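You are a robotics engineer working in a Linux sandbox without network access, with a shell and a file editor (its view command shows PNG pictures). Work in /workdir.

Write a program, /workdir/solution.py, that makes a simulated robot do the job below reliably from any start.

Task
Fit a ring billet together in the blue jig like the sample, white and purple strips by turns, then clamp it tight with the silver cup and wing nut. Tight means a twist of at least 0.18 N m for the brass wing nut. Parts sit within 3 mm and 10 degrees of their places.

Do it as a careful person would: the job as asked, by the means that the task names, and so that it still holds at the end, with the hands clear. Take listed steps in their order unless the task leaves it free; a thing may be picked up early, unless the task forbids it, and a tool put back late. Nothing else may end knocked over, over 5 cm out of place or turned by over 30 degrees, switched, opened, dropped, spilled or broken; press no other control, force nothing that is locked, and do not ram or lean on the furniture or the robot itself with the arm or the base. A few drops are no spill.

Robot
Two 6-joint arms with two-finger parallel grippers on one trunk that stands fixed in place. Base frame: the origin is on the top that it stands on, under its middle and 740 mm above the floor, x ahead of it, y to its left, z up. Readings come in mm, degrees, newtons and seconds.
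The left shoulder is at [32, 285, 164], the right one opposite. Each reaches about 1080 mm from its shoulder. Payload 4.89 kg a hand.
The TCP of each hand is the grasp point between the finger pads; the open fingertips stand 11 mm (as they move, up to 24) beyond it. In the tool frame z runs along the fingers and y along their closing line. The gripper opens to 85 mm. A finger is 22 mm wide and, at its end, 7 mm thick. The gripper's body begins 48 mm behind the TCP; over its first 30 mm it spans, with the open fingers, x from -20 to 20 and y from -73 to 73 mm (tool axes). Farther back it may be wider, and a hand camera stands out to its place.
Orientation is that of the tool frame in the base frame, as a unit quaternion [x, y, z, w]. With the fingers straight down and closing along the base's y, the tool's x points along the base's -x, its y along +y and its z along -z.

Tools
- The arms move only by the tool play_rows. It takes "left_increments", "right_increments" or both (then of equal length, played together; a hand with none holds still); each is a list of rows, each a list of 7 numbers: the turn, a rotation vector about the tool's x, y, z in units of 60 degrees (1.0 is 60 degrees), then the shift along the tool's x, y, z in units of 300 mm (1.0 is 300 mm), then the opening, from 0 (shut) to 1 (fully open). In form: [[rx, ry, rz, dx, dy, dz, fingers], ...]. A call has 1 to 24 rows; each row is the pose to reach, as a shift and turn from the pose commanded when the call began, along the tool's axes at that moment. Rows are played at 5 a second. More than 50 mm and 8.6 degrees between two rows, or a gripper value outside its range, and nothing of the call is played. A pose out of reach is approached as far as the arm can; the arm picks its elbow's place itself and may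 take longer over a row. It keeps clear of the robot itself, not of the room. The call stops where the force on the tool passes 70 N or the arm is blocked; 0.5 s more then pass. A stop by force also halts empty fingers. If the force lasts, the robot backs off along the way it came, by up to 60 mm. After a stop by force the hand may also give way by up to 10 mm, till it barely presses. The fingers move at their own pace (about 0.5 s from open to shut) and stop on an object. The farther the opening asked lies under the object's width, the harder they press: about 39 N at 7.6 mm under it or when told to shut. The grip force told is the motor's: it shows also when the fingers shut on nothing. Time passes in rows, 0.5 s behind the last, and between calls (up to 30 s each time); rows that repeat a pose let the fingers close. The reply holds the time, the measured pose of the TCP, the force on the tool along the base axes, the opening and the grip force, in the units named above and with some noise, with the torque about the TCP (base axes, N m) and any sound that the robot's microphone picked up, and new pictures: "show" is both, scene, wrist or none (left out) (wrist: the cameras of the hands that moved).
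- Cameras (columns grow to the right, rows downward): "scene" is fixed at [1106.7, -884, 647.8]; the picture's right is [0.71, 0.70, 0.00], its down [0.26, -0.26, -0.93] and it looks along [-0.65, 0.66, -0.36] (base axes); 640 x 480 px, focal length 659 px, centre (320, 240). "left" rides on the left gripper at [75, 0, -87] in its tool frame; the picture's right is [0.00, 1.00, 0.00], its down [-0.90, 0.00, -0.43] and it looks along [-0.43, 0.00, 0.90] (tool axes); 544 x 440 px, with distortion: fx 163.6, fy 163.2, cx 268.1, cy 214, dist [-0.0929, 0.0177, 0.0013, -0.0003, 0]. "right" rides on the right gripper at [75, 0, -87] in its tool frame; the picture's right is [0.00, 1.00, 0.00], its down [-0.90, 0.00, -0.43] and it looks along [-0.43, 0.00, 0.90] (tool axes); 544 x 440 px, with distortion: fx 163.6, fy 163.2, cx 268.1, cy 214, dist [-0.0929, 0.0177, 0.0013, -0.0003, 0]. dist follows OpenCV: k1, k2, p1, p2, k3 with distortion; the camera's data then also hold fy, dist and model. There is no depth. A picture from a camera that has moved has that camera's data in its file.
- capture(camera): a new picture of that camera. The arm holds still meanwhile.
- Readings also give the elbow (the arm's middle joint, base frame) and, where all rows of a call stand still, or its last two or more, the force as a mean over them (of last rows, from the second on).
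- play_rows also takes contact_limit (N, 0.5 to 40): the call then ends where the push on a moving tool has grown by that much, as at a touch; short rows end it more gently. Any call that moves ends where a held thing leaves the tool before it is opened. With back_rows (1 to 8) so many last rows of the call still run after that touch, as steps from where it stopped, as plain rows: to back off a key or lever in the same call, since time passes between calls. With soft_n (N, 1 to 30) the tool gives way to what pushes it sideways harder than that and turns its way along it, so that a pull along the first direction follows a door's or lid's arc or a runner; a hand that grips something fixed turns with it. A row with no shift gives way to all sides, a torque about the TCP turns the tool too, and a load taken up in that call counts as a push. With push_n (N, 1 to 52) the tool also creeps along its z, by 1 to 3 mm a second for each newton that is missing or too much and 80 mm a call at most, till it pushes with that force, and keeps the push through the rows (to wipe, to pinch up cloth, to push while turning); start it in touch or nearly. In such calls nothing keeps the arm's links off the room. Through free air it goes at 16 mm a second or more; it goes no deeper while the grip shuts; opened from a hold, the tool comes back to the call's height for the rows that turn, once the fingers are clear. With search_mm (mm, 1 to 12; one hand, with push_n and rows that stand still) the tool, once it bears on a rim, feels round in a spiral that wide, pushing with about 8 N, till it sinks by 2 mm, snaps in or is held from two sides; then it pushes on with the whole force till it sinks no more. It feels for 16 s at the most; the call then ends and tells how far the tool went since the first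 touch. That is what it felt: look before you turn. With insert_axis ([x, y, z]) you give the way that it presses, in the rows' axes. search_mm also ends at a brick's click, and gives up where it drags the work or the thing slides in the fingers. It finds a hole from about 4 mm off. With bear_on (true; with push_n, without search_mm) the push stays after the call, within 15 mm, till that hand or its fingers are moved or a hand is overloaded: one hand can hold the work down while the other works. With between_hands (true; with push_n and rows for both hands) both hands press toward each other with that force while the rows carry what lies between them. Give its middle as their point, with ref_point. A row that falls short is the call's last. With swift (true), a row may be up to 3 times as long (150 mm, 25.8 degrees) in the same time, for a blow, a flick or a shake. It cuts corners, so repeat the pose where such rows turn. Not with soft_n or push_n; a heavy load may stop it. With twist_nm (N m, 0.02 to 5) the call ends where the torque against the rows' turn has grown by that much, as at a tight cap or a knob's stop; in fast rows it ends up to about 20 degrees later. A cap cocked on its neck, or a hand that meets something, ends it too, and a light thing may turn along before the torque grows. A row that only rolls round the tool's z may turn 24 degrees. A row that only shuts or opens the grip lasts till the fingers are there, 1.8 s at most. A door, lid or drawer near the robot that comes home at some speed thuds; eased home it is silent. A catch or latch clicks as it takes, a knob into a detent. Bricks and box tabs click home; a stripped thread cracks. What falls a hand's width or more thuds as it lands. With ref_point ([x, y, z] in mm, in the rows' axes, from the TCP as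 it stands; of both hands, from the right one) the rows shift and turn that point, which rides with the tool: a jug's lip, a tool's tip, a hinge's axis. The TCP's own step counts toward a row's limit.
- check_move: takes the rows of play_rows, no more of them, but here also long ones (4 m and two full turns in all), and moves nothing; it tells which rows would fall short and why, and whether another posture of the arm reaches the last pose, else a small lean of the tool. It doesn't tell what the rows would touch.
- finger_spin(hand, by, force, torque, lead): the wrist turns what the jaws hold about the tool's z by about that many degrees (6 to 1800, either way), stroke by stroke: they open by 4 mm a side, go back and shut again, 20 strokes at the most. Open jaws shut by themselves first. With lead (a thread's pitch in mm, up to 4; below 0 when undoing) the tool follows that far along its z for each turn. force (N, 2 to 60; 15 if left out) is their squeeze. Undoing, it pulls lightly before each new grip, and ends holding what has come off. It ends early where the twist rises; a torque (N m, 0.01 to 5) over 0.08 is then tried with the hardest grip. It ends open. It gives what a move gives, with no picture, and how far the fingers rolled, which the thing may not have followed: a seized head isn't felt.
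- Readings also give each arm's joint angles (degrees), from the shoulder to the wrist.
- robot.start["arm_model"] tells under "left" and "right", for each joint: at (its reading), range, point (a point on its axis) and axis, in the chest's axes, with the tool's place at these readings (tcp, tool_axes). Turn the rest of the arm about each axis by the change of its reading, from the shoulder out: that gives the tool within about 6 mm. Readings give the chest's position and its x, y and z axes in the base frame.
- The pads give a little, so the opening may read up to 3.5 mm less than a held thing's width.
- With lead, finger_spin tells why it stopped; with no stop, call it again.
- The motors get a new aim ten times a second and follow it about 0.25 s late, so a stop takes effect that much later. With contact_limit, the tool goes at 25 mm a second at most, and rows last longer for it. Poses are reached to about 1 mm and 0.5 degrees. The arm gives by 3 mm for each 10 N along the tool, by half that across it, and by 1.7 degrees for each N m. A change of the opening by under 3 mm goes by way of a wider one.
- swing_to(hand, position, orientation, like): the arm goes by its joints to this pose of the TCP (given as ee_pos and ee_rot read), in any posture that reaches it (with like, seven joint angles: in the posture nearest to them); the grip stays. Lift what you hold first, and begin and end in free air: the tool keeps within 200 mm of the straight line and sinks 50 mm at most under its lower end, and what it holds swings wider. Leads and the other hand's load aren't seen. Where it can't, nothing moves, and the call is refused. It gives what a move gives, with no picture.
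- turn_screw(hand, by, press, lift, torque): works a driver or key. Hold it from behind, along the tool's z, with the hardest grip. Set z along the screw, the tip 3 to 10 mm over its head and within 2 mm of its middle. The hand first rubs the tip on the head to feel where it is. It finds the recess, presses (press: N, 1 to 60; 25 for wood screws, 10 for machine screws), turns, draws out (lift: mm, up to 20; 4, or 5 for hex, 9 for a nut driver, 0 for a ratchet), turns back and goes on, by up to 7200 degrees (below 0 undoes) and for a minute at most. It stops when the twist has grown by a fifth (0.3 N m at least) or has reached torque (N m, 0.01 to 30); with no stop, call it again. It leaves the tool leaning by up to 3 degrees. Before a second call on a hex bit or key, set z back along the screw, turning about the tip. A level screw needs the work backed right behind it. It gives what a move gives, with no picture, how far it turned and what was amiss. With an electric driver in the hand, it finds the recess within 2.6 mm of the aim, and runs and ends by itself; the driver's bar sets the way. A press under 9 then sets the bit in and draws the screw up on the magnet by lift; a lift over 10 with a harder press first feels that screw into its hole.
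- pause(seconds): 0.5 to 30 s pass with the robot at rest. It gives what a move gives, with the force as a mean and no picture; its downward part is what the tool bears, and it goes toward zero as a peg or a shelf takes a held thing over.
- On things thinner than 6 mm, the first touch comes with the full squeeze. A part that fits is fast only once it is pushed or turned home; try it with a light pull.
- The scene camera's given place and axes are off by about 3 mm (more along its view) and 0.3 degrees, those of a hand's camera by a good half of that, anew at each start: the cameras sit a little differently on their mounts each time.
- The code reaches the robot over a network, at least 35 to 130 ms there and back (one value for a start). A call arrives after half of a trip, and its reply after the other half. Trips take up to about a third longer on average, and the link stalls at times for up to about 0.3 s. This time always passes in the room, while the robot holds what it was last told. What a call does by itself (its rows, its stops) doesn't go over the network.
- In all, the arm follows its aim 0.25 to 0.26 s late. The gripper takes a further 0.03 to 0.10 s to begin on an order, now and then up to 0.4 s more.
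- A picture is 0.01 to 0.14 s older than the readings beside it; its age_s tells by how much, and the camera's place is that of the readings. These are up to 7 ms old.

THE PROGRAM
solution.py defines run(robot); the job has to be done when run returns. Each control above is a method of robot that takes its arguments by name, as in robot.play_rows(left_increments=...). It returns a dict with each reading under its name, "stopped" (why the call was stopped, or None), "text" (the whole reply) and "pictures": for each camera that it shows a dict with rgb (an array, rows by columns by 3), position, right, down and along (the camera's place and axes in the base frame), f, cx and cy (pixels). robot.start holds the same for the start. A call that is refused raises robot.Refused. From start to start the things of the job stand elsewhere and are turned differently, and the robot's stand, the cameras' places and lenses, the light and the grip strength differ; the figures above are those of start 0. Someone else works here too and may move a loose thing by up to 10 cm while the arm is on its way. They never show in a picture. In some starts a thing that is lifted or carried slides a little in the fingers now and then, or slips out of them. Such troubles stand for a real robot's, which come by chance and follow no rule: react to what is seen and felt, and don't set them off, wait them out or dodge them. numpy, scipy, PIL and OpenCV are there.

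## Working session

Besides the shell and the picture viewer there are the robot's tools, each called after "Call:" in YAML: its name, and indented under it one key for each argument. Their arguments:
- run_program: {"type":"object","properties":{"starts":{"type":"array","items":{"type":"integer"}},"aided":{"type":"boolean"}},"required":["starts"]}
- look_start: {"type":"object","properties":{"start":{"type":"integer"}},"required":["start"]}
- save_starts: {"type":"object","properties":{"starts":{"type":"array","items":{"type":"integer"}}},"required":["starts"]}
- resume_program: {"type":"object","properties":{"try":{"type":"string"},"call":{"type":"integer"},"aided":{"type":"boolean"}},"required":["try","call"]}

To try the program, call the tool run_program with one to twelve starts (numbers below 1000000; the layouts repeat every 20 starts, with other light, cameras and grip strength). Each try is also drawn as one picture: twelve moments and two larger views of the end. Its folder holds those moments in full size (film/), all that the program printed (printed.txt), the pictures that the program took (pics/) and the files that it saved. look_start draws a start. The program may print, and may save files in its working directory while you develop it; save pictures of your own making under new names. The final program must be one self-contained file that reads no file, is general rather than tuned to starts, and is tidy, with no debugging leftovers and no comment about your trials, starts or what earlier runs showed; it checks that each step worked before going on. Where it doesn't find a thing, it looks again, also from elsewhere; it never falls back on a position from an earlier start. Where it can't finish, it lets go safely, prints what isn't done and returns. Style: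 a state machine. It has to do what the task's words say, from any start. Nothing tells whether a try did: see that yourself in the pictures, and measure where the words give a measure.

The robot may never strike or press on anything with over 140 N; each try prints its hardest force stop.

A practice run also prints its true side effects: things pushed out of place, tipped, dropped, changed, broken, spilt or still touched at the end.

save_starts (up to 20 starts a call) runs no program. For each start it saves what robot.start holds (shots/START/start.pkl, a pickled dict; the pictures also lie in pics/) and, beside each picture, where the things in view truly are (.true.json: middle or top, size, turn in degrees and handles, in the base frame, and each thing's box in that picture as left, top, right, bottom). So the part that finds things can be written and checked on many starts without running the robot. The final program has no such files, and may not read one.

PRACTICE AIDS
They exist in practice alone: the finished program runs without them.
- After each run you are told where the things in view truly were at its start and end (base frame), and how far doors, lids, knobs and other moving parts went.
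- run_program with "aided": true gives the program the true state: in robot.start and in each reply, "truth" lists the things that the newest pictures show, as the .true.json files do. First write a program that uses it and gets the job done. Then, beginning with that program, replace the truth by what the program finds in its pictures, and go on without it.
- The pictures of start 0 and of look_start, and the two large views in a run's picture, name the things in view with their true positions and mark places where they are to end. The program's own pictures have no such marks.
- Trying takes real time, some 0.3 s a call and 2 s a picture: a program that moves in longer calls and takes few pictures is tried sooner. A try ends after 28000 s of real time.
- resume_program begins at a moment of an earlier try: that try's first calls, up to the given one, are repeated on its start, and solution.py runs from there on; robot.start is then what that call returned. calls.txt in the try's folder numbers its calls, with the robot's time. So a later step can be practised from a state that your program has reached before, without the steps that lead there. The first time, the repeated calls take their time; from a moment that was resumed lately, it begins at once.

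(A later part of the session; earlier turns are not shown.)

View /workdir/v/sheet0.png

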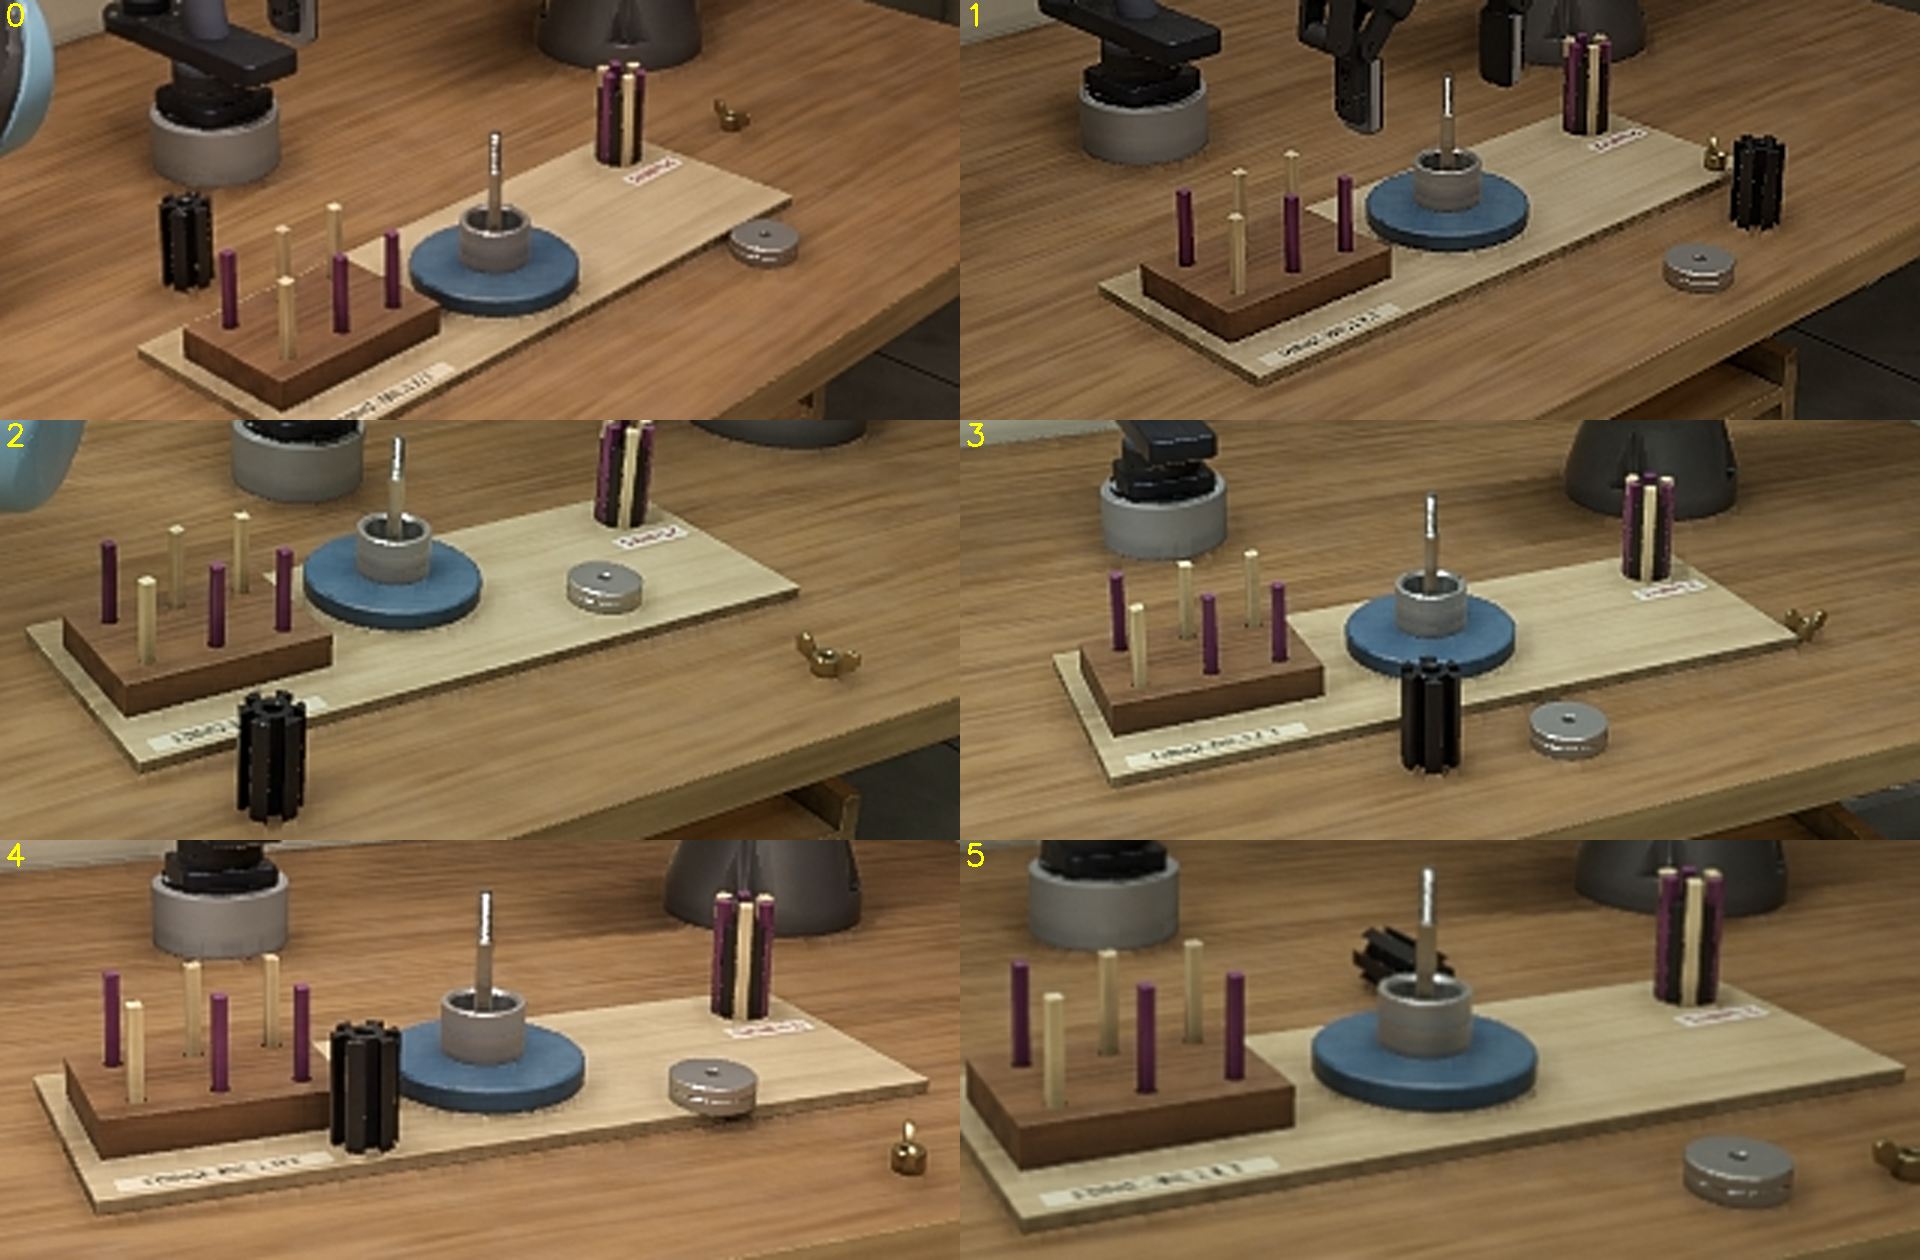

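View /workdir/v/sheet12.png

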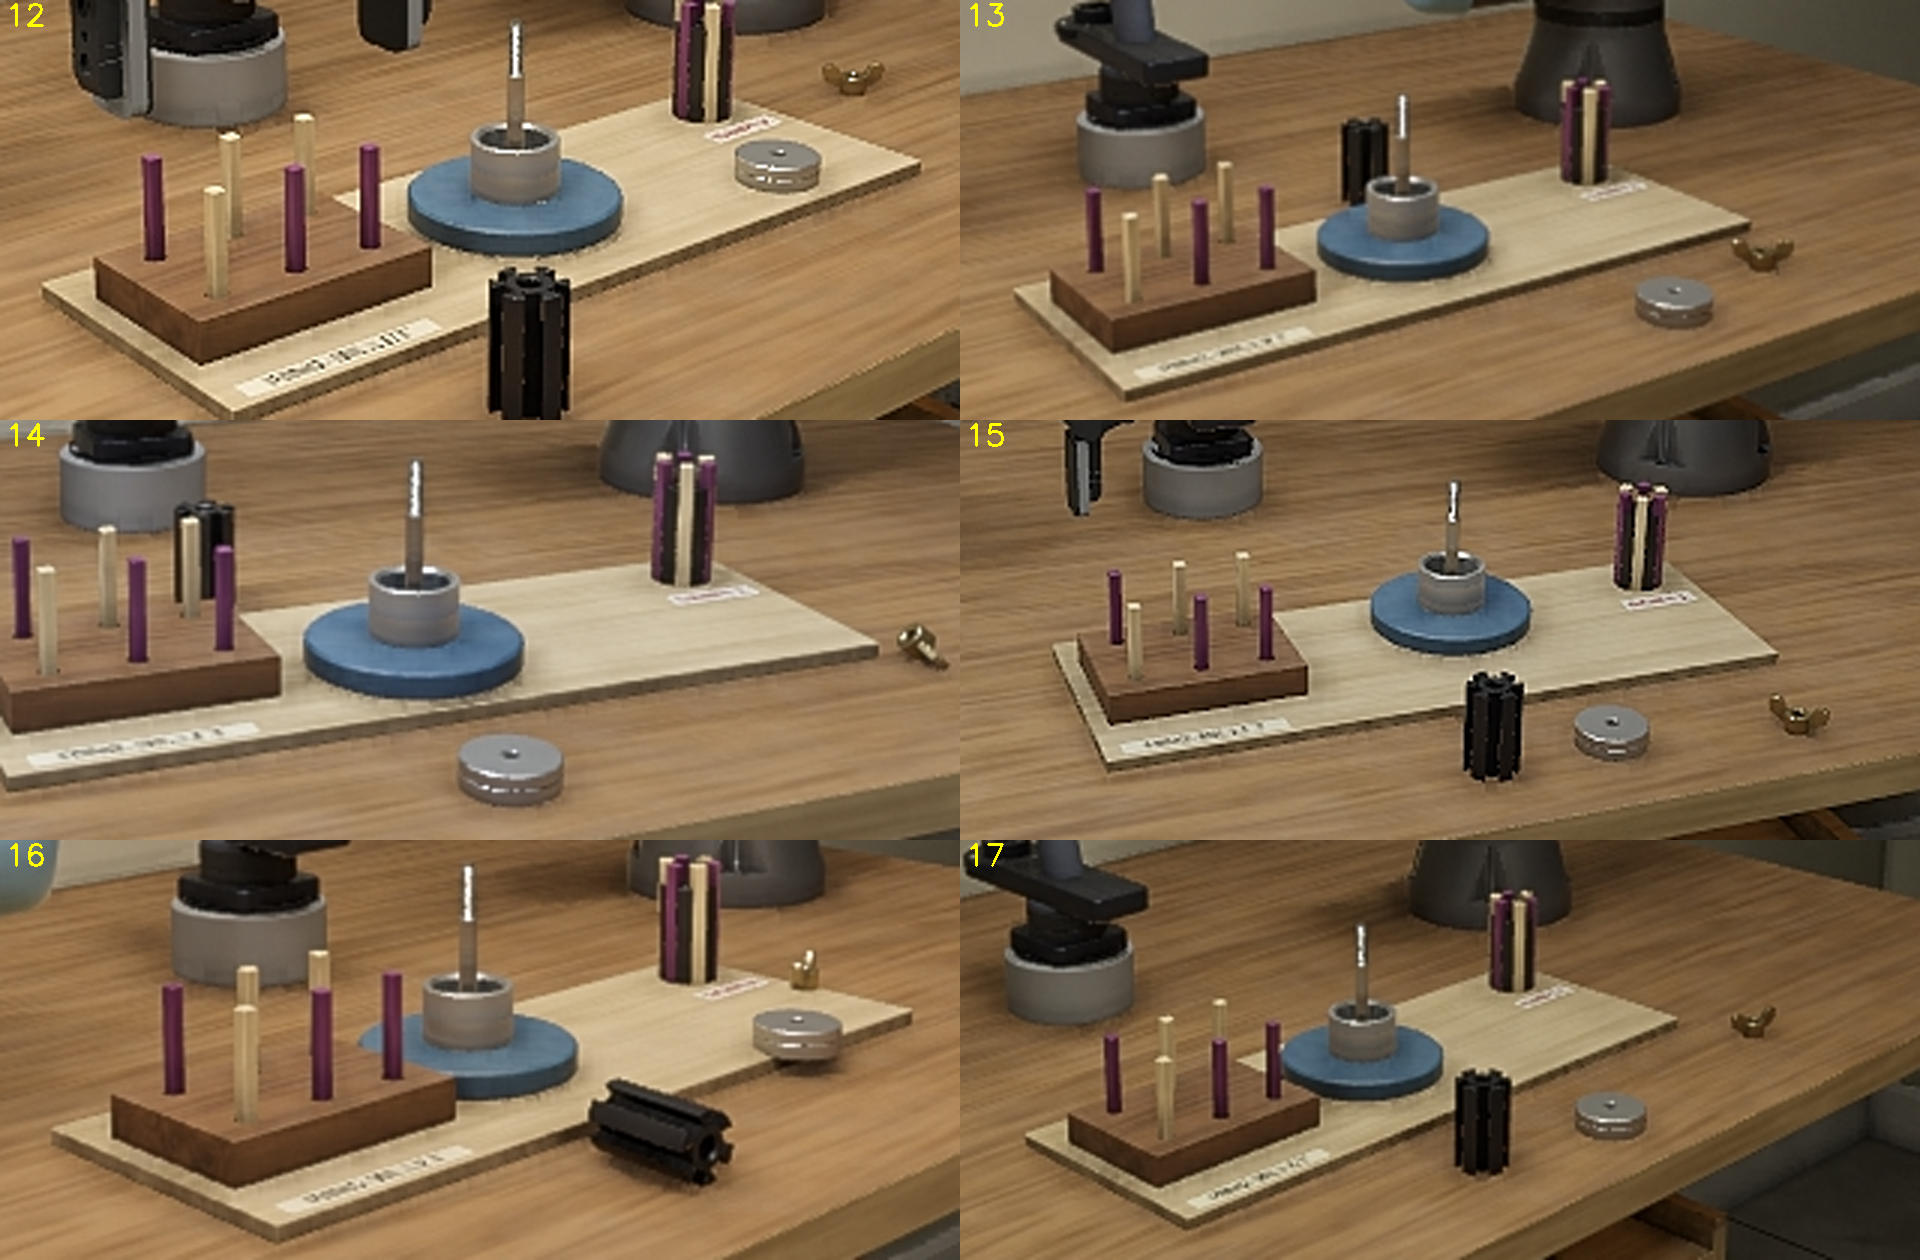

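```bash
cd /workdir; cat > dev/base.py <<'E'
import numpy as np, cv2, pickle, os, sys, time
from scipy.spatial.transform import Rotation as Rot
np.set_printoptions(precision=2,suppress=True,linewidth=200)
DOWN=np.diag([-1.,1,-1])
def rz(d): return Rot.from_euler('z',d,degrees=True).as_matrix()
def ry(d): return Rot.from_euler('y',d,degrees=True).as_matrix()
def rx(d): return Rot.from_euler('x',d,degrees=True).as_matrix()
class Bot:
    def __init__(s,robot):
        s.r=robot; s.last=robot.start; s.op={h:1.0 if robot.start[h+'_gripper_width']>84 else (0.0 if robot.start[h+'_grasp_force']>1 else robot.start[h+'_gripper_width']/85) for h in('left','right')}; s.shots=[]
    def pose(s,h):
        return np.array(s.last[h+'_ee_pos'],float),Rot.from_quat(s.last[h+'_ee_rot']).as_matrix()
    def play(s,h,rows,**k):
        s.last=s.r.play_rows(**{h+'_increments':[[float(x) for x in r] for r in rows]},**k)
        if s.last['stopped']: print('  stopped:',s.last['stopped'])
        return s.last
    def move(s,h,p=None,R=None,op=None,step=40,turn=8,hold=0,**k):
        if op is not None: s.op[h]=op/85
        while True:
            p0,R0=s.pose(h)
            if p is None: p=p0
            if R is None: R=R0
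            d=R0.T@(np.array(p,float)-p0); w=Rot.from_matrix(R0.T@R).as_rotvec(degrees=True)
            n=int(max(1,np.ceil(np.linalg.norm(d)/step),np.ceil(np.linalg.norm(w)/turn)))
            rows=[[*(w*i/n/60),*(d*i/n/300),s.op[h]] for i in range(1,min(n,24)+1)]
            rows=(rows+[rows[-1]]*hold)[:24]
            r=s.play(h,rows,**k)
            if n<=24 or r['stopped']: return r
    def grip(s,h,op,n=2):
        s.op[h]=op/85
        return s.play(h,[[0]*6+[s.op[h]]]*n)
    def cap(s,c,tag=''):
        r=s.r.capture(camera=c)
        s.shots.append(dict(tag=tag,cam=c,pic=r['pictures'][c],rep={k:v for k,v in r.items() if k!='pictures'},last={k:v for k,v in s.last.items() if k!='pictures'}))
        pickle.dump(s.shots,open('shots.pkl','wb'))
        return r
def find(truth,name): return [t for t in truth if name in t['name']]
E
cat > dev/e1.py <<'E'
def run(robot):
    print(os.getcwd(), os.listdir('.'))
    b=Bot(robot); T=robot.start['truth']
    print(T)
    jig=np.array(find(T,'jig')[0]['centre']); core=np.array(find(T,'core')[0]['centre']); cup=np.array(find(T,'cup')[0]['centre']); nut=np.array(find(T,'nut')[0]['centre']); sam=np.array(find(T,'sample')[0]['centre'])
    def camat(h,c,R,tag):
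        r=b.move(h,np.array(c)-R@np.array([75,0,-87.]),R,hold=1); print(tag,b.pose(h)[0],np.array(c)-R@np.array([75,0,-87.]),r[h+'_joint angles'])
        return b.cap(h,tag)
    b.move('left',[500,150,230],DOWN)
    r=camat('left',[jig[0],jig[1],260],DOWN,'jig_top'); print(r['text']); print(r.keys()); print(b.last['text'])
    camat('left',[jig[0],jig[1],170],DOWN,'jig_top2')
    camat('left',[jig[0]-40,jig[1],190],DOWN,'jig_side')
    camat('left',[jig[0]-75,jig[1],200],DOWN,'jig_side')
    b.move('left',b.pose('left')[0]+[0,0,60])
    camat('left',[sam[0],sam[1],260],DOWN,'sam')
    camat('left',[sam[0],sam[1],140],DOWN,'sam')
    b.move('left',b.pose('left')[0]+[0,0,80])
    camat('left',[core[0],core[1],220],DOWN,'core')
    camat('left',[core[0],core[1],120],DOWN,'core')
    camat('left',[core[0]-35,core[1],130],DOWN,'core')
    b.move('left',b.pose('left')[0]+[0,0,80])
    camat('left',[cup[0],cup[1],200],DOWN,'cup')
    camat('left',[cup[0]-50,cup[1],130],DOWN,'cup')
    b.move('left',b.pose('left')[0]+[0,0,120])
    b.move('right',[400,-100,200])
    camat('right',[304,-100,260],DOWN,'strip')
    camat('right',[304,-100,140],DOWN,'strip')
    b.move('right',[400,-100,200])
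    b.grip('right',30); b.cap('right','g30')
    b.grip('right',0); b.cap('right','g0')
E
cat dev/base.py dev/e1.py > solution.py
```

```text
(no output)
```

Call:
run_program:
  starts: [1]
  aided: true

```text
start 1: the program ran to its end; ended at 31 s after 37 calls; force stops 0; side effects: none; picture: runs/003_start1/film.png
truly, at the start (base frame, mm): blue billet jig middle [282.0, 60.0, 64.0], turned 90.0 degrees; slotted black core middle [420.0, 235.0, 30.0], turned -111.0 degrees; white maple strip middle [304.0, -145.0, 46.0], turned 90.0 degrees; purple purpleheart strip middle [304.0, -100.0, 46.0], turned 90.0 degrees; white maple strip middle [250.0, -100.0, 46.0], turned 90.0 degrees; purple purpleheart strip middle [304.0, -55.0, 46.0], turned 90.0 degrees; white maple strip middle [250.0, -55.0, 46.0], turned 90.0 degrees; purple purpleheart strip middle [250.0, -145.0, 46.0], turned 90.0 degrees; silver clamp cup middle [452.0, 133.0, 8.0], turned -89.0 degrees; brass wing nut middle [352.0, 274.0, 19.0], turned -41.0 degrees; glued sample billet middle [232.0, 260.0, 46.0], turned 90.0 degrees; ring billet board middle [282.0, 60.0, 16.0], turned 90.0 degrees
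truly, at the end (base frame, mm): blue billet jig middle [282.0, 60.0, 64.0], turned 90.0 degrees; slotted black core middle [420.0, 235.0, 30.0], turned -111.0 degrees; white maple strip middle [304.0, -145.0, 46.0], turned 90.0 degrees; purple purpleheart strip middle [304.0, -100.0, 46.0], turned 90.0 degrees; white maple strip middle [250.0, -100.0, 46.0], turned 90.0 degrees; purple purpleheart strip middle [304.0, -55.0, 46.0], turned 90.0 degrees; white maple strip middle [250.0, -55.0, 46.0], turned 90.0 degrees; purple purpleheart strip middle [250.0, -145.0, 46.0], turned 90.0 degrees; silver clamp cup middle [468.0, 39.0, 8.0], turned -90.0 degrees; brass wing nut middle [352.0, 274.0, 19.0], turned -41.0 degrees; ring billet board middle [282.0, 60.0, 16.0], turned 90.0 degrees; glued sample billet middle [232.0, 260.0, 46.0], turned 90.0 degrees
lamp cup', 'centre': [452.0, 133.0, 8.0], 'size': [47.0, 48.0, 15.0], 'yaw': -89.0, 'tilt': 0, 'foot_top_z': [0.0, 15.0]}, {'name': 'brass wing nut', 'centre': [352.0, 274.0, 19.0], 'size': [41.0, 16.0, 20.0], 'yaw': -41.0, 'tilt': 0, 'foot_top_z': [9.0, 29.0]}, {'name': 'glued sample billet', 'centre': [232.0, 260.0, 46.0], 'size': [36.0, 36.0, 74.0], 'yaw': 90.0, 'tilt': 0, 'foot_top_z': [9.0, 83.0]}, {'name': 'ring billet board', 'centre': [282.0, 60.0, 16.0], 'size': [480.0, 170.0, 31.0], 'yaw': 90.0, 'tilt': 0, 'foot_top_z': [0.0, 31.0]}]
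jig_top [356.8  59.5 173.2] [357.  60. 173.] [33.8, -0.6, 0.0, 116.9, 116.3, 89.8, 33.8]
taken
dict_keys(['stopped', 'text', 'taken', 'truth', 'pictures'])
time_s: 3.0
left_ee_pos: [356.8, 59.5, 173.2]
left_ee_rot: [-0.001, 1.0, -0.001, -0.001]
left_ft_force: [-0.2, 0.3, -0.1]
left_wrist_torque: [0.01, 0.04, 0.0]
left_gripper_width: 85.1
left_grasp_force: 0.1
left_joint angles: [33.8, -0.6, 0.0, 116.9, 116.3, 89.8, 33.8]
left_elbow: [53.8, 414.1, 587.6]
right_ee_pos: [559.1, -218.7, 261.3]
right_ee_rot: [0.0, 1.0, 0.0, 0.0]
right_ft_force: [-0.3, 0.6, 0.1]
right_wrist_torque: [0.01, 0.0, 0.03]
right_gripper_width: 85.0
right_grasp_force: 0.0
right_joint angles: [7.5, 5.2, 0.0, 97.2, 102.3, 90.0, 7.5]
right_elbow: [93.8, -409.1, 587.2]
left joints allow a turn about the tool's z of: [200.0, -140.0]
chest position: [-0.0, -0.1, 164.0]
chest axes: [[1.0, 0.0, 0.0], [0.0, 1.0, 0.0], [0.0, 0.0, 1.0]]
jig_top2 [356.3  60.3  82.9] [357.  60.  83.] [33.7, 7.2, 0.0, 124.4, 131.6, 89.8, 33.7]
jig_side [317.7  60.5 102.2] [317.  60. 103.] [36.9, 2.0, 0.0, 126.6, 128.8, 90.3, 37.0]
jig_side [282.1  60.8 113.2] [282.  60. 113.] [39.7, -2.1, 0.0, 128.6, 126.7, 89.8, 39.2]
sam [306.5 260.6 176. ] [307. 260. 173.] [5.8, -30.0, 0.0, 136.8, 106.5, 90.1, 5.8]
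sam [308.3 260.9  51.3] [307. 260.  53.] [5.9, -15.0, 0.0, 150.8, 135.9, 90.3, 5.9]
core [495.1 235.6 132.5] [495. 235. 133.] [6.5, 3.3, 0.0, 119.7, 123.0, 90.1, 6.6]
core [495.1 233.5  33.9] [495. 235.  33.] [6.8, 13.9, 0.0, 126.1, 140.1, 90.1, 6.8]
core [460.7 236.1  43.2] [460. 235.  43.] [6.8, 9.0, 0.0, 130.6, 139.4, 89.7, 6.7]
cup [524.6 130.6 111.8] [527. 133. 113.] [17.8, 14.6, 0.0, 109.8, 124.5, 90.2, 17.9]
cup [477.1 133.5  42.8] [477. 133.  43.] [19.0, 16.4, 0.0, 120.5, 136.9, 89.7, 19.0]
strip [ 378.1 -100.4  173.8] [ 379. -100.  173.] [27.8, -2.9, 0.0, 119.0, 116.2, 90.0, 27.8]
strip [ 380.4 -100.5   53.3] [ 379. -100.   53.] [27.6, 9.0, 0.0, 128.4, 137.4, 89.8, 27.6]
```

```bash
cd /workdir; ls runs/003_start1 runs/003_start1/*/; head -c 300 runs/003_start1/printed.txt; head -20 runs/003_start1/calls.txt; cat > dev/show.py <<'E'
import sys,pickle,cv2,numpy as np,glob
def load(run):
    f=glob.glob(f'/workdir/runs/{run}*/**/shots.pkl',recursive=True)[0]
    return pickle.load(open(f,'rb'))
def proj(pic,P):
    P=np.atleast_2d(P)-pic['position']
    x=P@pic['right']/(P@pic['along']);y=P@pic['down']/(P@pic['along'])
    k1,k2,p1,p2,k3=pic.get('dist',[0]*5); r=x*x+y*y; g=1+k1*r+k2*r*r+k3*r**3
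    return np.c_[(x*g+2*p1*x*y+p2*(r+2*x*x))*pic['f']+pic['cx'],(y*g+p1*(r+2*y*y)+2*p2*x*y)*pic.get('fy',pic['f'])+pic['cy']]
def lookat(pic,P,half,n=500,gamma=1):
    z=np.array(P,float)-pic['position']; d=np.linalg.norm(z); z/=d
    x=pic['right']-z*(pic['right']@z); x/=np.linalg.norm(x); y=np.cross(z,x)
    u,v=np.meshgrid(np.linspace(-half,half,n),np.linspace(-half,half,n))
    uv=proj(pic,np.array(P)+u.reshape(-1,1)*x+v.reshape(-1,1)*y).reshape(n,n,2).astype('f4')
    im=cv2.remap(pic['rgb'][:,:,::-1],uv[...,0],uv[...,1],cv2.INTER_CUBIC)
    return (255*(im/255.)**gamma).astype('u1')
def ortho(pic,P,half,n=500,gamma=1,ax=(0,1,0),ay=(1,0,0),grid=0):
    u,v=np.meshgrid(np.linspace(-half,half,n),np.linspace(-half,half,n))
    uv=proj(pic,np.array(P)+u.reshape(-1,1)*np.array(ax)+v.reshape(-1,1)*np.array(ay)).reshape(n,n,2).astype('f4')
    im=cv2.remap(pic['rgb'][:,:,::-1],uv[...,0],uv[...,1],cv2.INTER_CUBIC)
    im=(255*(im/255.)**gamma).astype('u1')
    if grid:
        g=[int(round((t+half)/(2*half)*(n-1))) for t in np.arange(-(half//grid)*grid,half+.01,grid)]
        for a in g:
            for c in g: cv2.circle(im,(a,c),1,(0,255,0),-1)
        cv2.circle(im,(n//2,n//2),2,(0,0,255),-1)
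    return im
def tile(T,w):
    T=list(T)
    while len(T)%w: T.append(np.zeros_like(T[0]))
    return np.vstack([np.hstack(T[i:i+w]) for i in range(0,len(T),w)])
def label(im,t):
    im=np.ascontiguousarray(im); cv2.putText(im,str(t),(4,16),0,.55,(0,255,255),1,cv2.LINE_AA); return im
if __name__=='__main__':
    S=load(sys.argv[1]); idx=eval(sys.argv[2]) if len(sys.argv)>2 else range(len(S))
    cv2.imwrite('/workdir/v/a.png',tile([label(cv2.resize(S[i]['pic']['rgb'][:,:,::-1],(544,440)),f"{i} {S[i]['tag']}") for i in idx],3))
E
python3 dev/show.py 003 '[0,1,3,5,7,8,10,12,14]'
```

```text
runs/003_start1:
calls.txt
film
film.png
pics
printed.txt
shots.pkl
solution.py

runs/003_start1/film/:
00_0s.png
01_6s.png
02_6s.png
03_11s.png
04_11s.png
05_17s.png
06_17s.png
07_23s.png
08_23s.png
09_28s.png
10_28s.png
11_31s.png

runs/003_start1/pics/:
000_left.json
000_left.png
000_right.json
000_right.png
000_scene.json
000_scene.png
003_left.json
003_left.png
005_left.json
005_left.png
008_left.json
008_left.png
010_left.json
010_left.png
013_left.json
013_left.png
016_left.json
016_left.png
019_left.json
019_left.png
021_left.json
021_left.png
024_left.json
024_left.png
027_left.json
027_left.png
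029_left.json
029_left.png
034_right.json
034_right.png
036_right.json
036_right.png
040_right.json
040_right.png
042_right.json
042_right.png
/workdir/runs/003_start1 ['.link', 'solution.py', 'printed.txt', 'pics']
[{'name': 'blue billet jig', 'centre': [282.0, 60.0, 64.0], 'size': [116.0, 116.0, 110.0], 'yaw': 90.0, 'tilt': 0, 'foot_top_z': [9.0, 119.0]}, {'name': 'slotted black core', 'centre': [420.0, 235.0, 30.0], 'size': [35.0, 36.0,1 1.2 s play_rows
2 3.0 s play_rows
3 3.0 s capture
4 4.4 s play_rows
5 4.5 s capture
6 5.7 s play_rows
7 5.7 s capture
8 6.7 s play_rows
9 6.8 s capture
10 7.8 s play_rows
11 9.8 s play_rows
12 9.8 s capture
13 11.4 s play_rows
14 11.5 s capture
15 12.7 s play_rows
16 14.4 s play_rows
17 14.5 s capture
18 15.9 s play_rows
19 16.0 s capture
20 17.0 s play_rows
```

View /workdir/v/a.png

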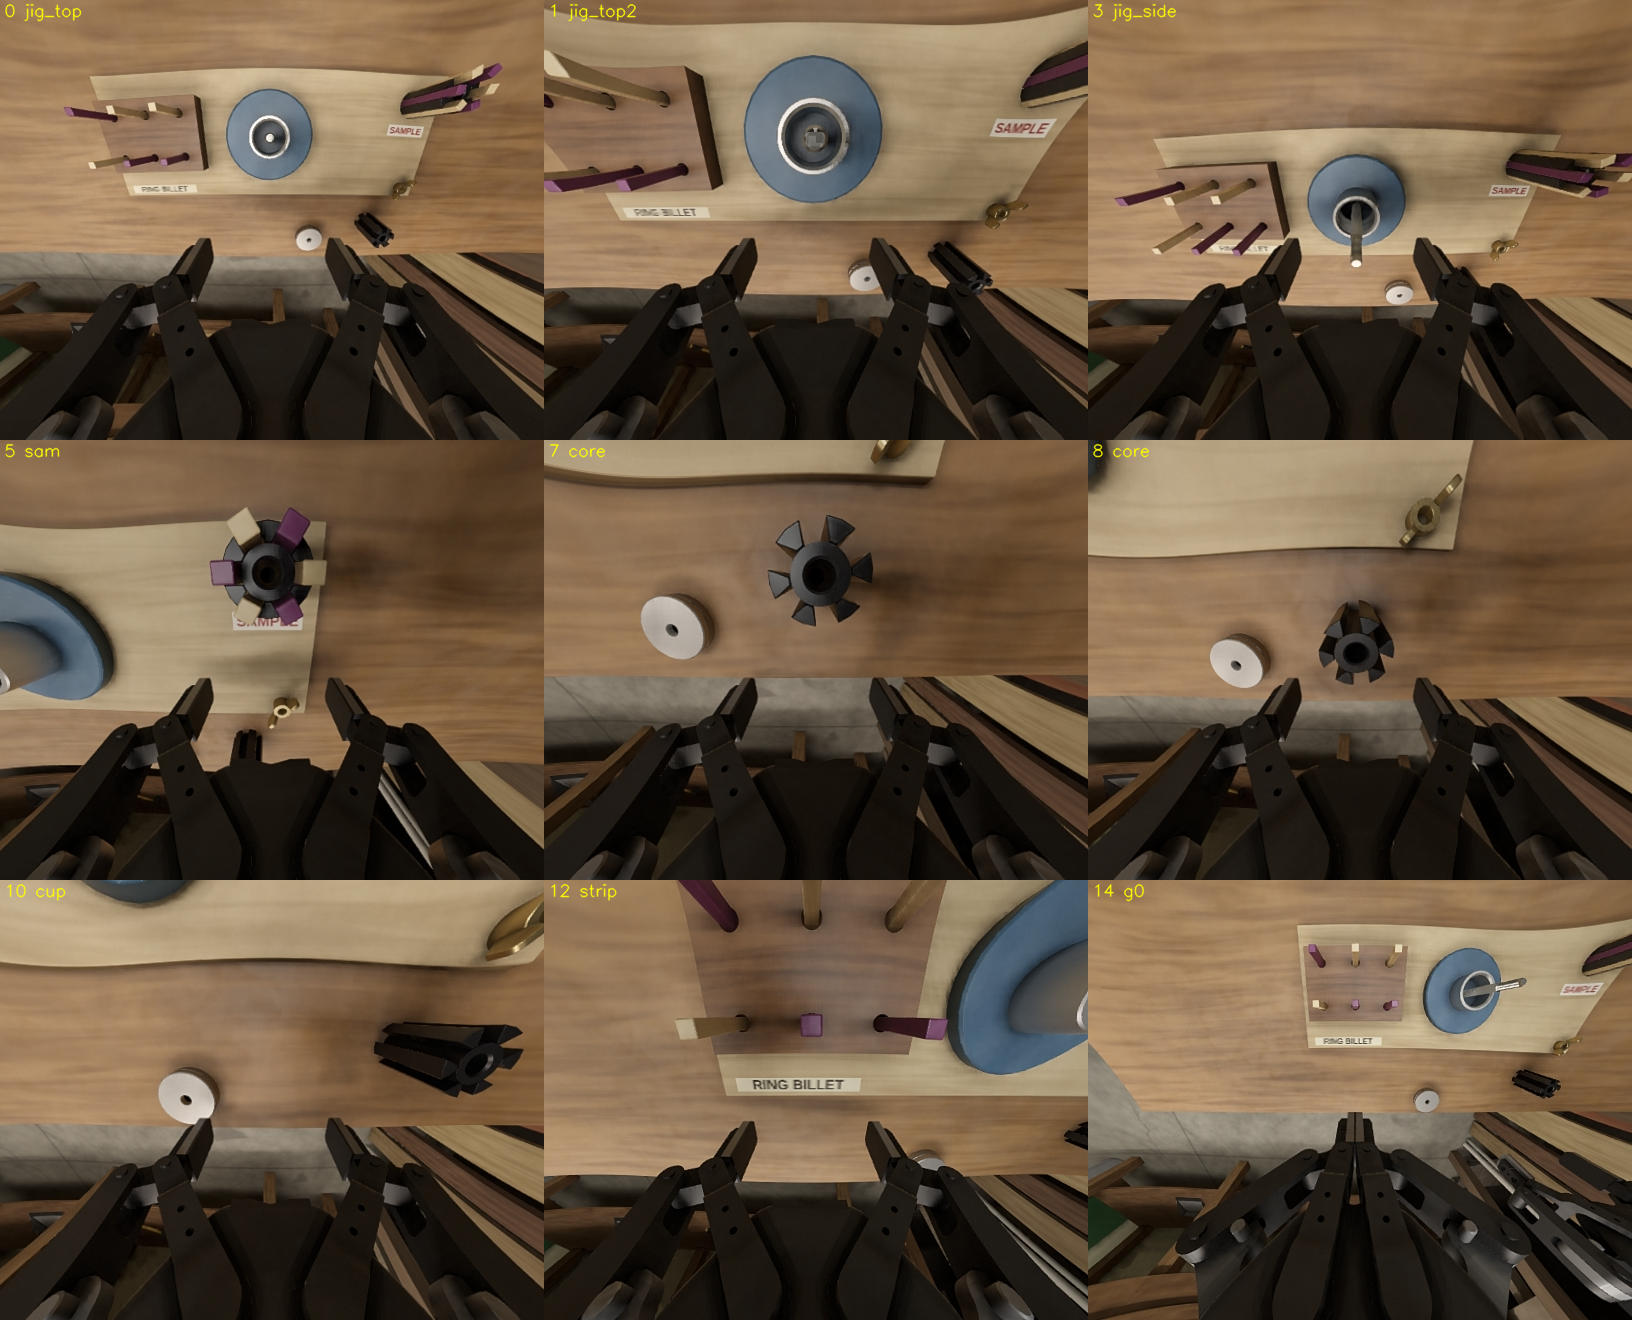

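```bash
cd /workdir; cat > dev/t1.py <<'E'
from show import *
S=load('003'); P=[s['pic'] for s in S]
T=[ortho(P[7],[420,235,60],25,gamma=.55,grid=5),ortho(P[5],[232,260,69],25,gamma=.6,grid=5),ortho(P[1],[282,60,50],30,gamma=.8,grid=5),
lookat(P[2],[282,60,70],40),ortho(P[12],[304,-100,83],15,grid=5),ortho(P[8],[352,274,21],25,grid=5),
lookat(P[3],[282,60,70],50),lookat(P[12],[304,-55,31],20),lookat(P[7],[452,133,8],35)]
cv2.imwrite('/workdir/v/a.png',tile(T,3))
from scipy.spatial.transform import Rotation as Rot
np.set_printoptions(precision=4,suppress=True)
for s in S:
    h=s['cam'];R=Rot.from_quat(s['last'][h+'_ee_rot']).as_matrix();p=s['pic']
    print(h,R.T@(p['position']-s['last'][h+'_ee_pos']),R.T@p['right'],R.T@p['along'],p['age_s'])
E
cd dev; python3 t1.py
```

```text
left [ 74.8735  -0.2235 -86.45  ] [-0.0027  1.      0.0019] [-0.4301 -0.0028  0.9028] 0.029
left [ 75.1446  -0.3723 -85.9995] [-0.001  1.     0.002] [-0.4307 -0.0023  0.9025] 0.045
left [ 75.2839  -0.1767 -86.3539] [-0.0024  1.      0.0008] [-0.4298 -0.0019  0.903 ] 0.038
left [ 74.8006  -0.2944 -86.4004] [-0.0028  1.      0.0015] [-0.4294 -0.0025  0.9031] 0.031
left [ 75.0183  -0.6272 -86.1529] [-0.0016  1.      0.0007] [-0.4311 -0.0013  0.9022] 0.027
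left [ 75.       0.0172 -86.2014] [-0.0013  1.      0.0021] [-0.4308 -0.0025  0.9024] 0.02
left [ 74.9     -0.3278 -86.1008] [-0.0013  1.      0.002 ] [-0.4301 -0.0024  0.9027] 0.015
left [ 74.7274  -0.3274 -86.3505] [-0.0012  1.      0.0021] [-0.4293 -0.0024  0.9032] 0.042
left [ 74.945   -0.4175 -86.1   ] [-0.0011  1.      0.0007] [-0.4296 -0.0011  0.903 ] 0.035
left [ 74.7546  -0.2273 -86.5003] [-0.001   1.      0.0018] [-0.4296 -0.0021  0.903 ] 0.031
left [ 75.0468  -0.0708 -86.6012] [-0.002   1.      0.0002] [-0.4315 -0.001   0.9021] 0.024
right [ 74.1  -0.1 -87.1] [-0.0012  1.      0.0013] [-0.4309 -0.0018  0.9025] 0.027
right [ 74.4     -0.05   -87.5009] [-0.0015  1.      0.0029] [-0.43   -0.0032  0.9028] 0.043
right [ 74.2     -0.0496 -87.6009] [-0.0011  1.      0.0029] [-0.4297 -0.0031  0.903 ] 0.039
right [ 74.1     -0.1496 -87.6013] [-0.0011  1.      0.0029] [-0.4297 -0.0031  0.903 ] 0.042
```

View /workdir/v/a.png

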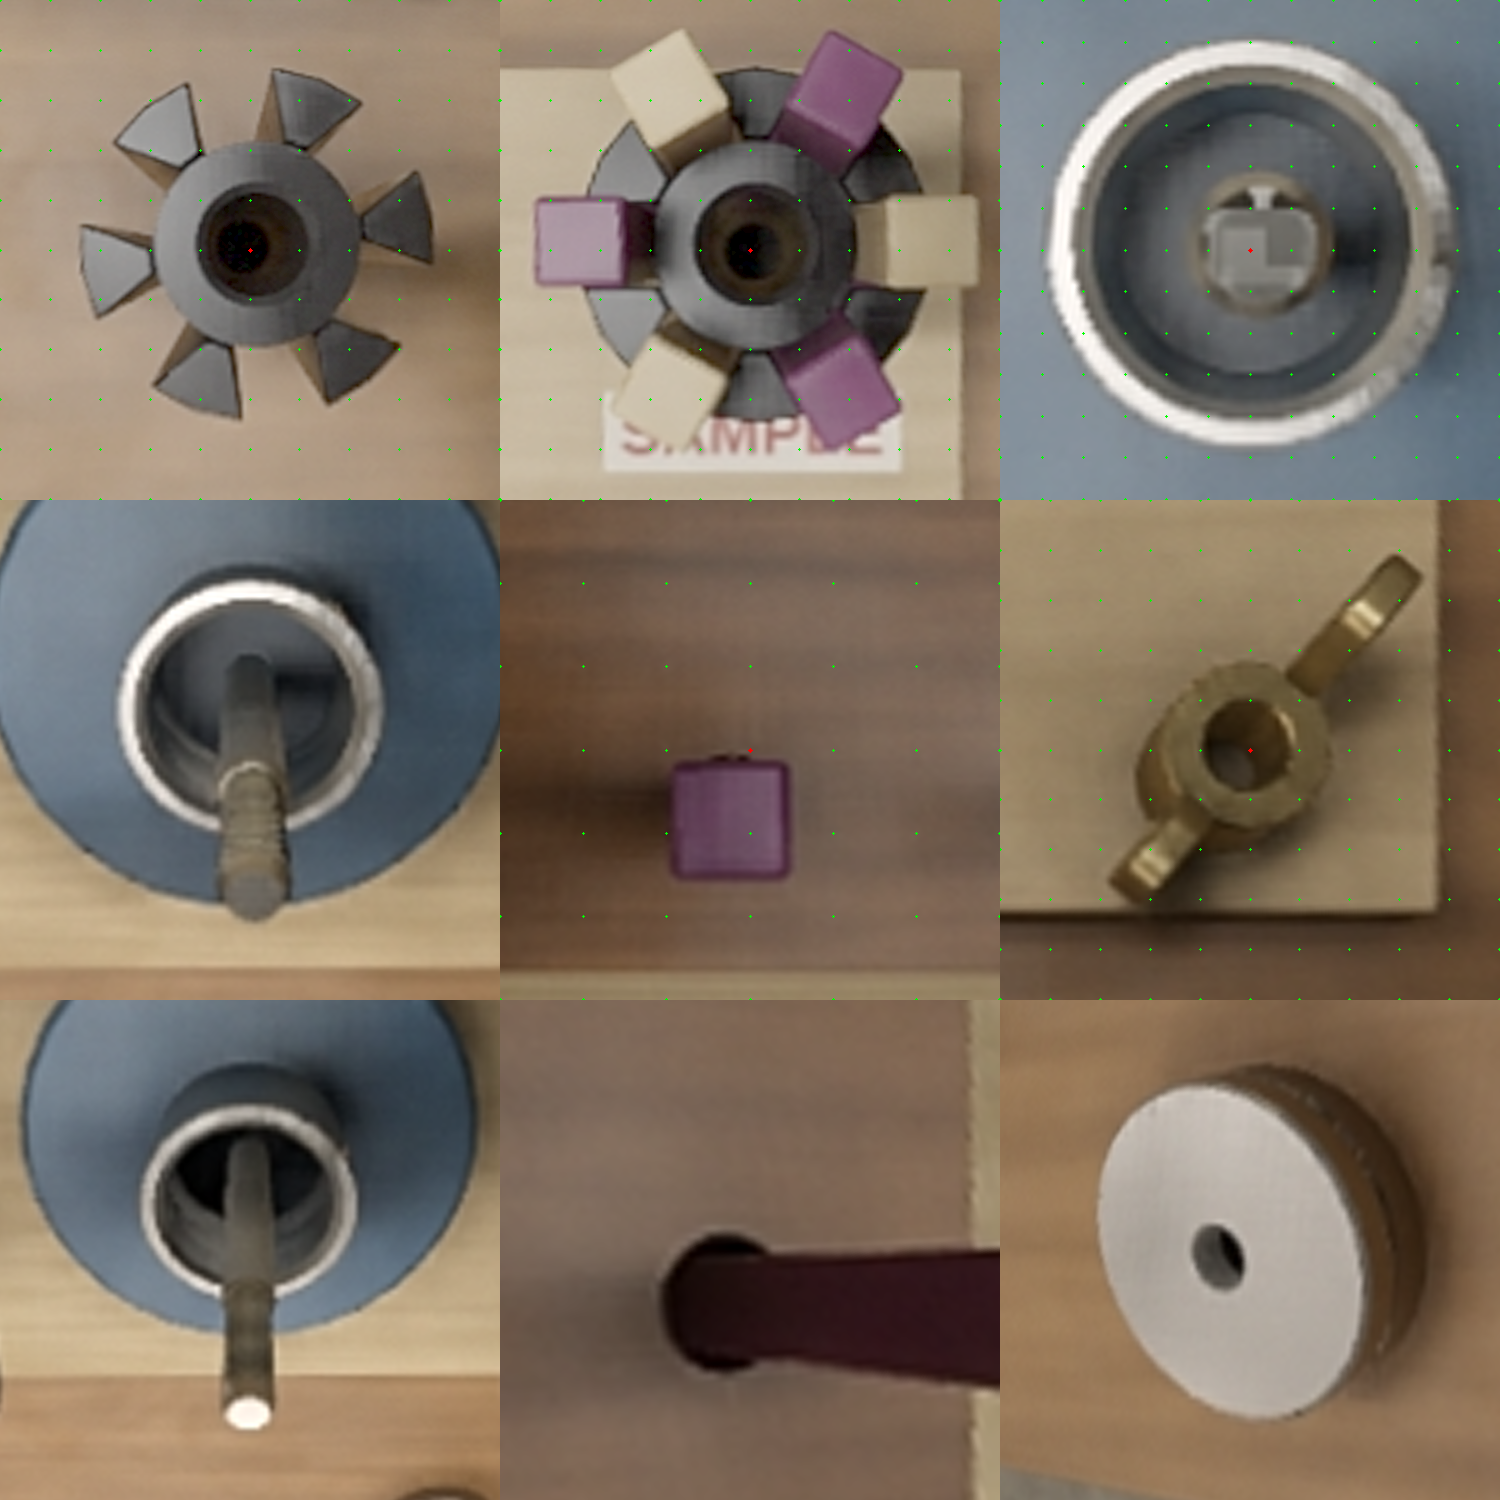

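```bash
cd /workdir; cat > dev/e2.py <<'E'
def run(robot):
    b=Bot(robot); T=robot.start['truth']
    jig=np.array(find(T,'jig')[0]['centre'])
    def err(h,p,R):
        q,S=b.pose(h); return np.r_[q-p,Rot.from_matrix(S@R.T).as_rotvec(degrees=True)]
    h='right'
    for p,R in (([400,-100,200],DOWN),([300,-50,150],rz(50)@DOWN),([300,-50,120],rz(50)@DOWN)):
        p=np.array(p,float)
        t=time.time()
        b.move(h,p,R); print('move',err(h,p,R),time.time()-t)
        for i in range(2):
            b.grip(h,85,1); print(' still',err(h,p,R))
        b.last=robot.pause(seconds=1); print(' pause',err(h,p,R))
        for i in range(4):
            b.move(h,p,R); print(' corr',err(h,p,R))
    for i in range(6):
        b.play(h,[[0,0,0,0,0,-5/300,1]]); p=p+[0,0,5]; print(' up5',err(h,p,R))
    for i in range(6):
        b.play(h,[[0,0,0,0,.3/300,0,1]]); p=p+R[:,1]*.3; print(' y.3',err(h,p,R))
    def camat(h,c,R,tag):
        r=b.move(h,np.array(c)-R@np.array([75,0,-87.]),R,hold=1); print(tag,err(h,np.array(c)-R@np.array([75,0,-87.]),R),r[h+'_joint angles'])
        return b.cap(h,tag)
    b.move('left',[450,420,300])
    for h in ('right','left'):
        J=np.array([jig[0],jig[1],0])
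        for yaw,back,z,tilt in ((0,0,300,0),(0,60,240,0),(80,50,240,0),(80,0,240,0),(-80,50,240,0),(-80,0,240,0),(0,0,260,25),(0,130,280,-15)):
            camat(h,J+rz(yaw)@[-back,0,z],rz(yaw)@ry(tilt)@DOWN,'cal')
        b.move(h,[450,420 if h=='left' else -420,300],DOWN)
E
cat dev/base.py dev/e2.py > solution.py
```

```text
(no output)
```

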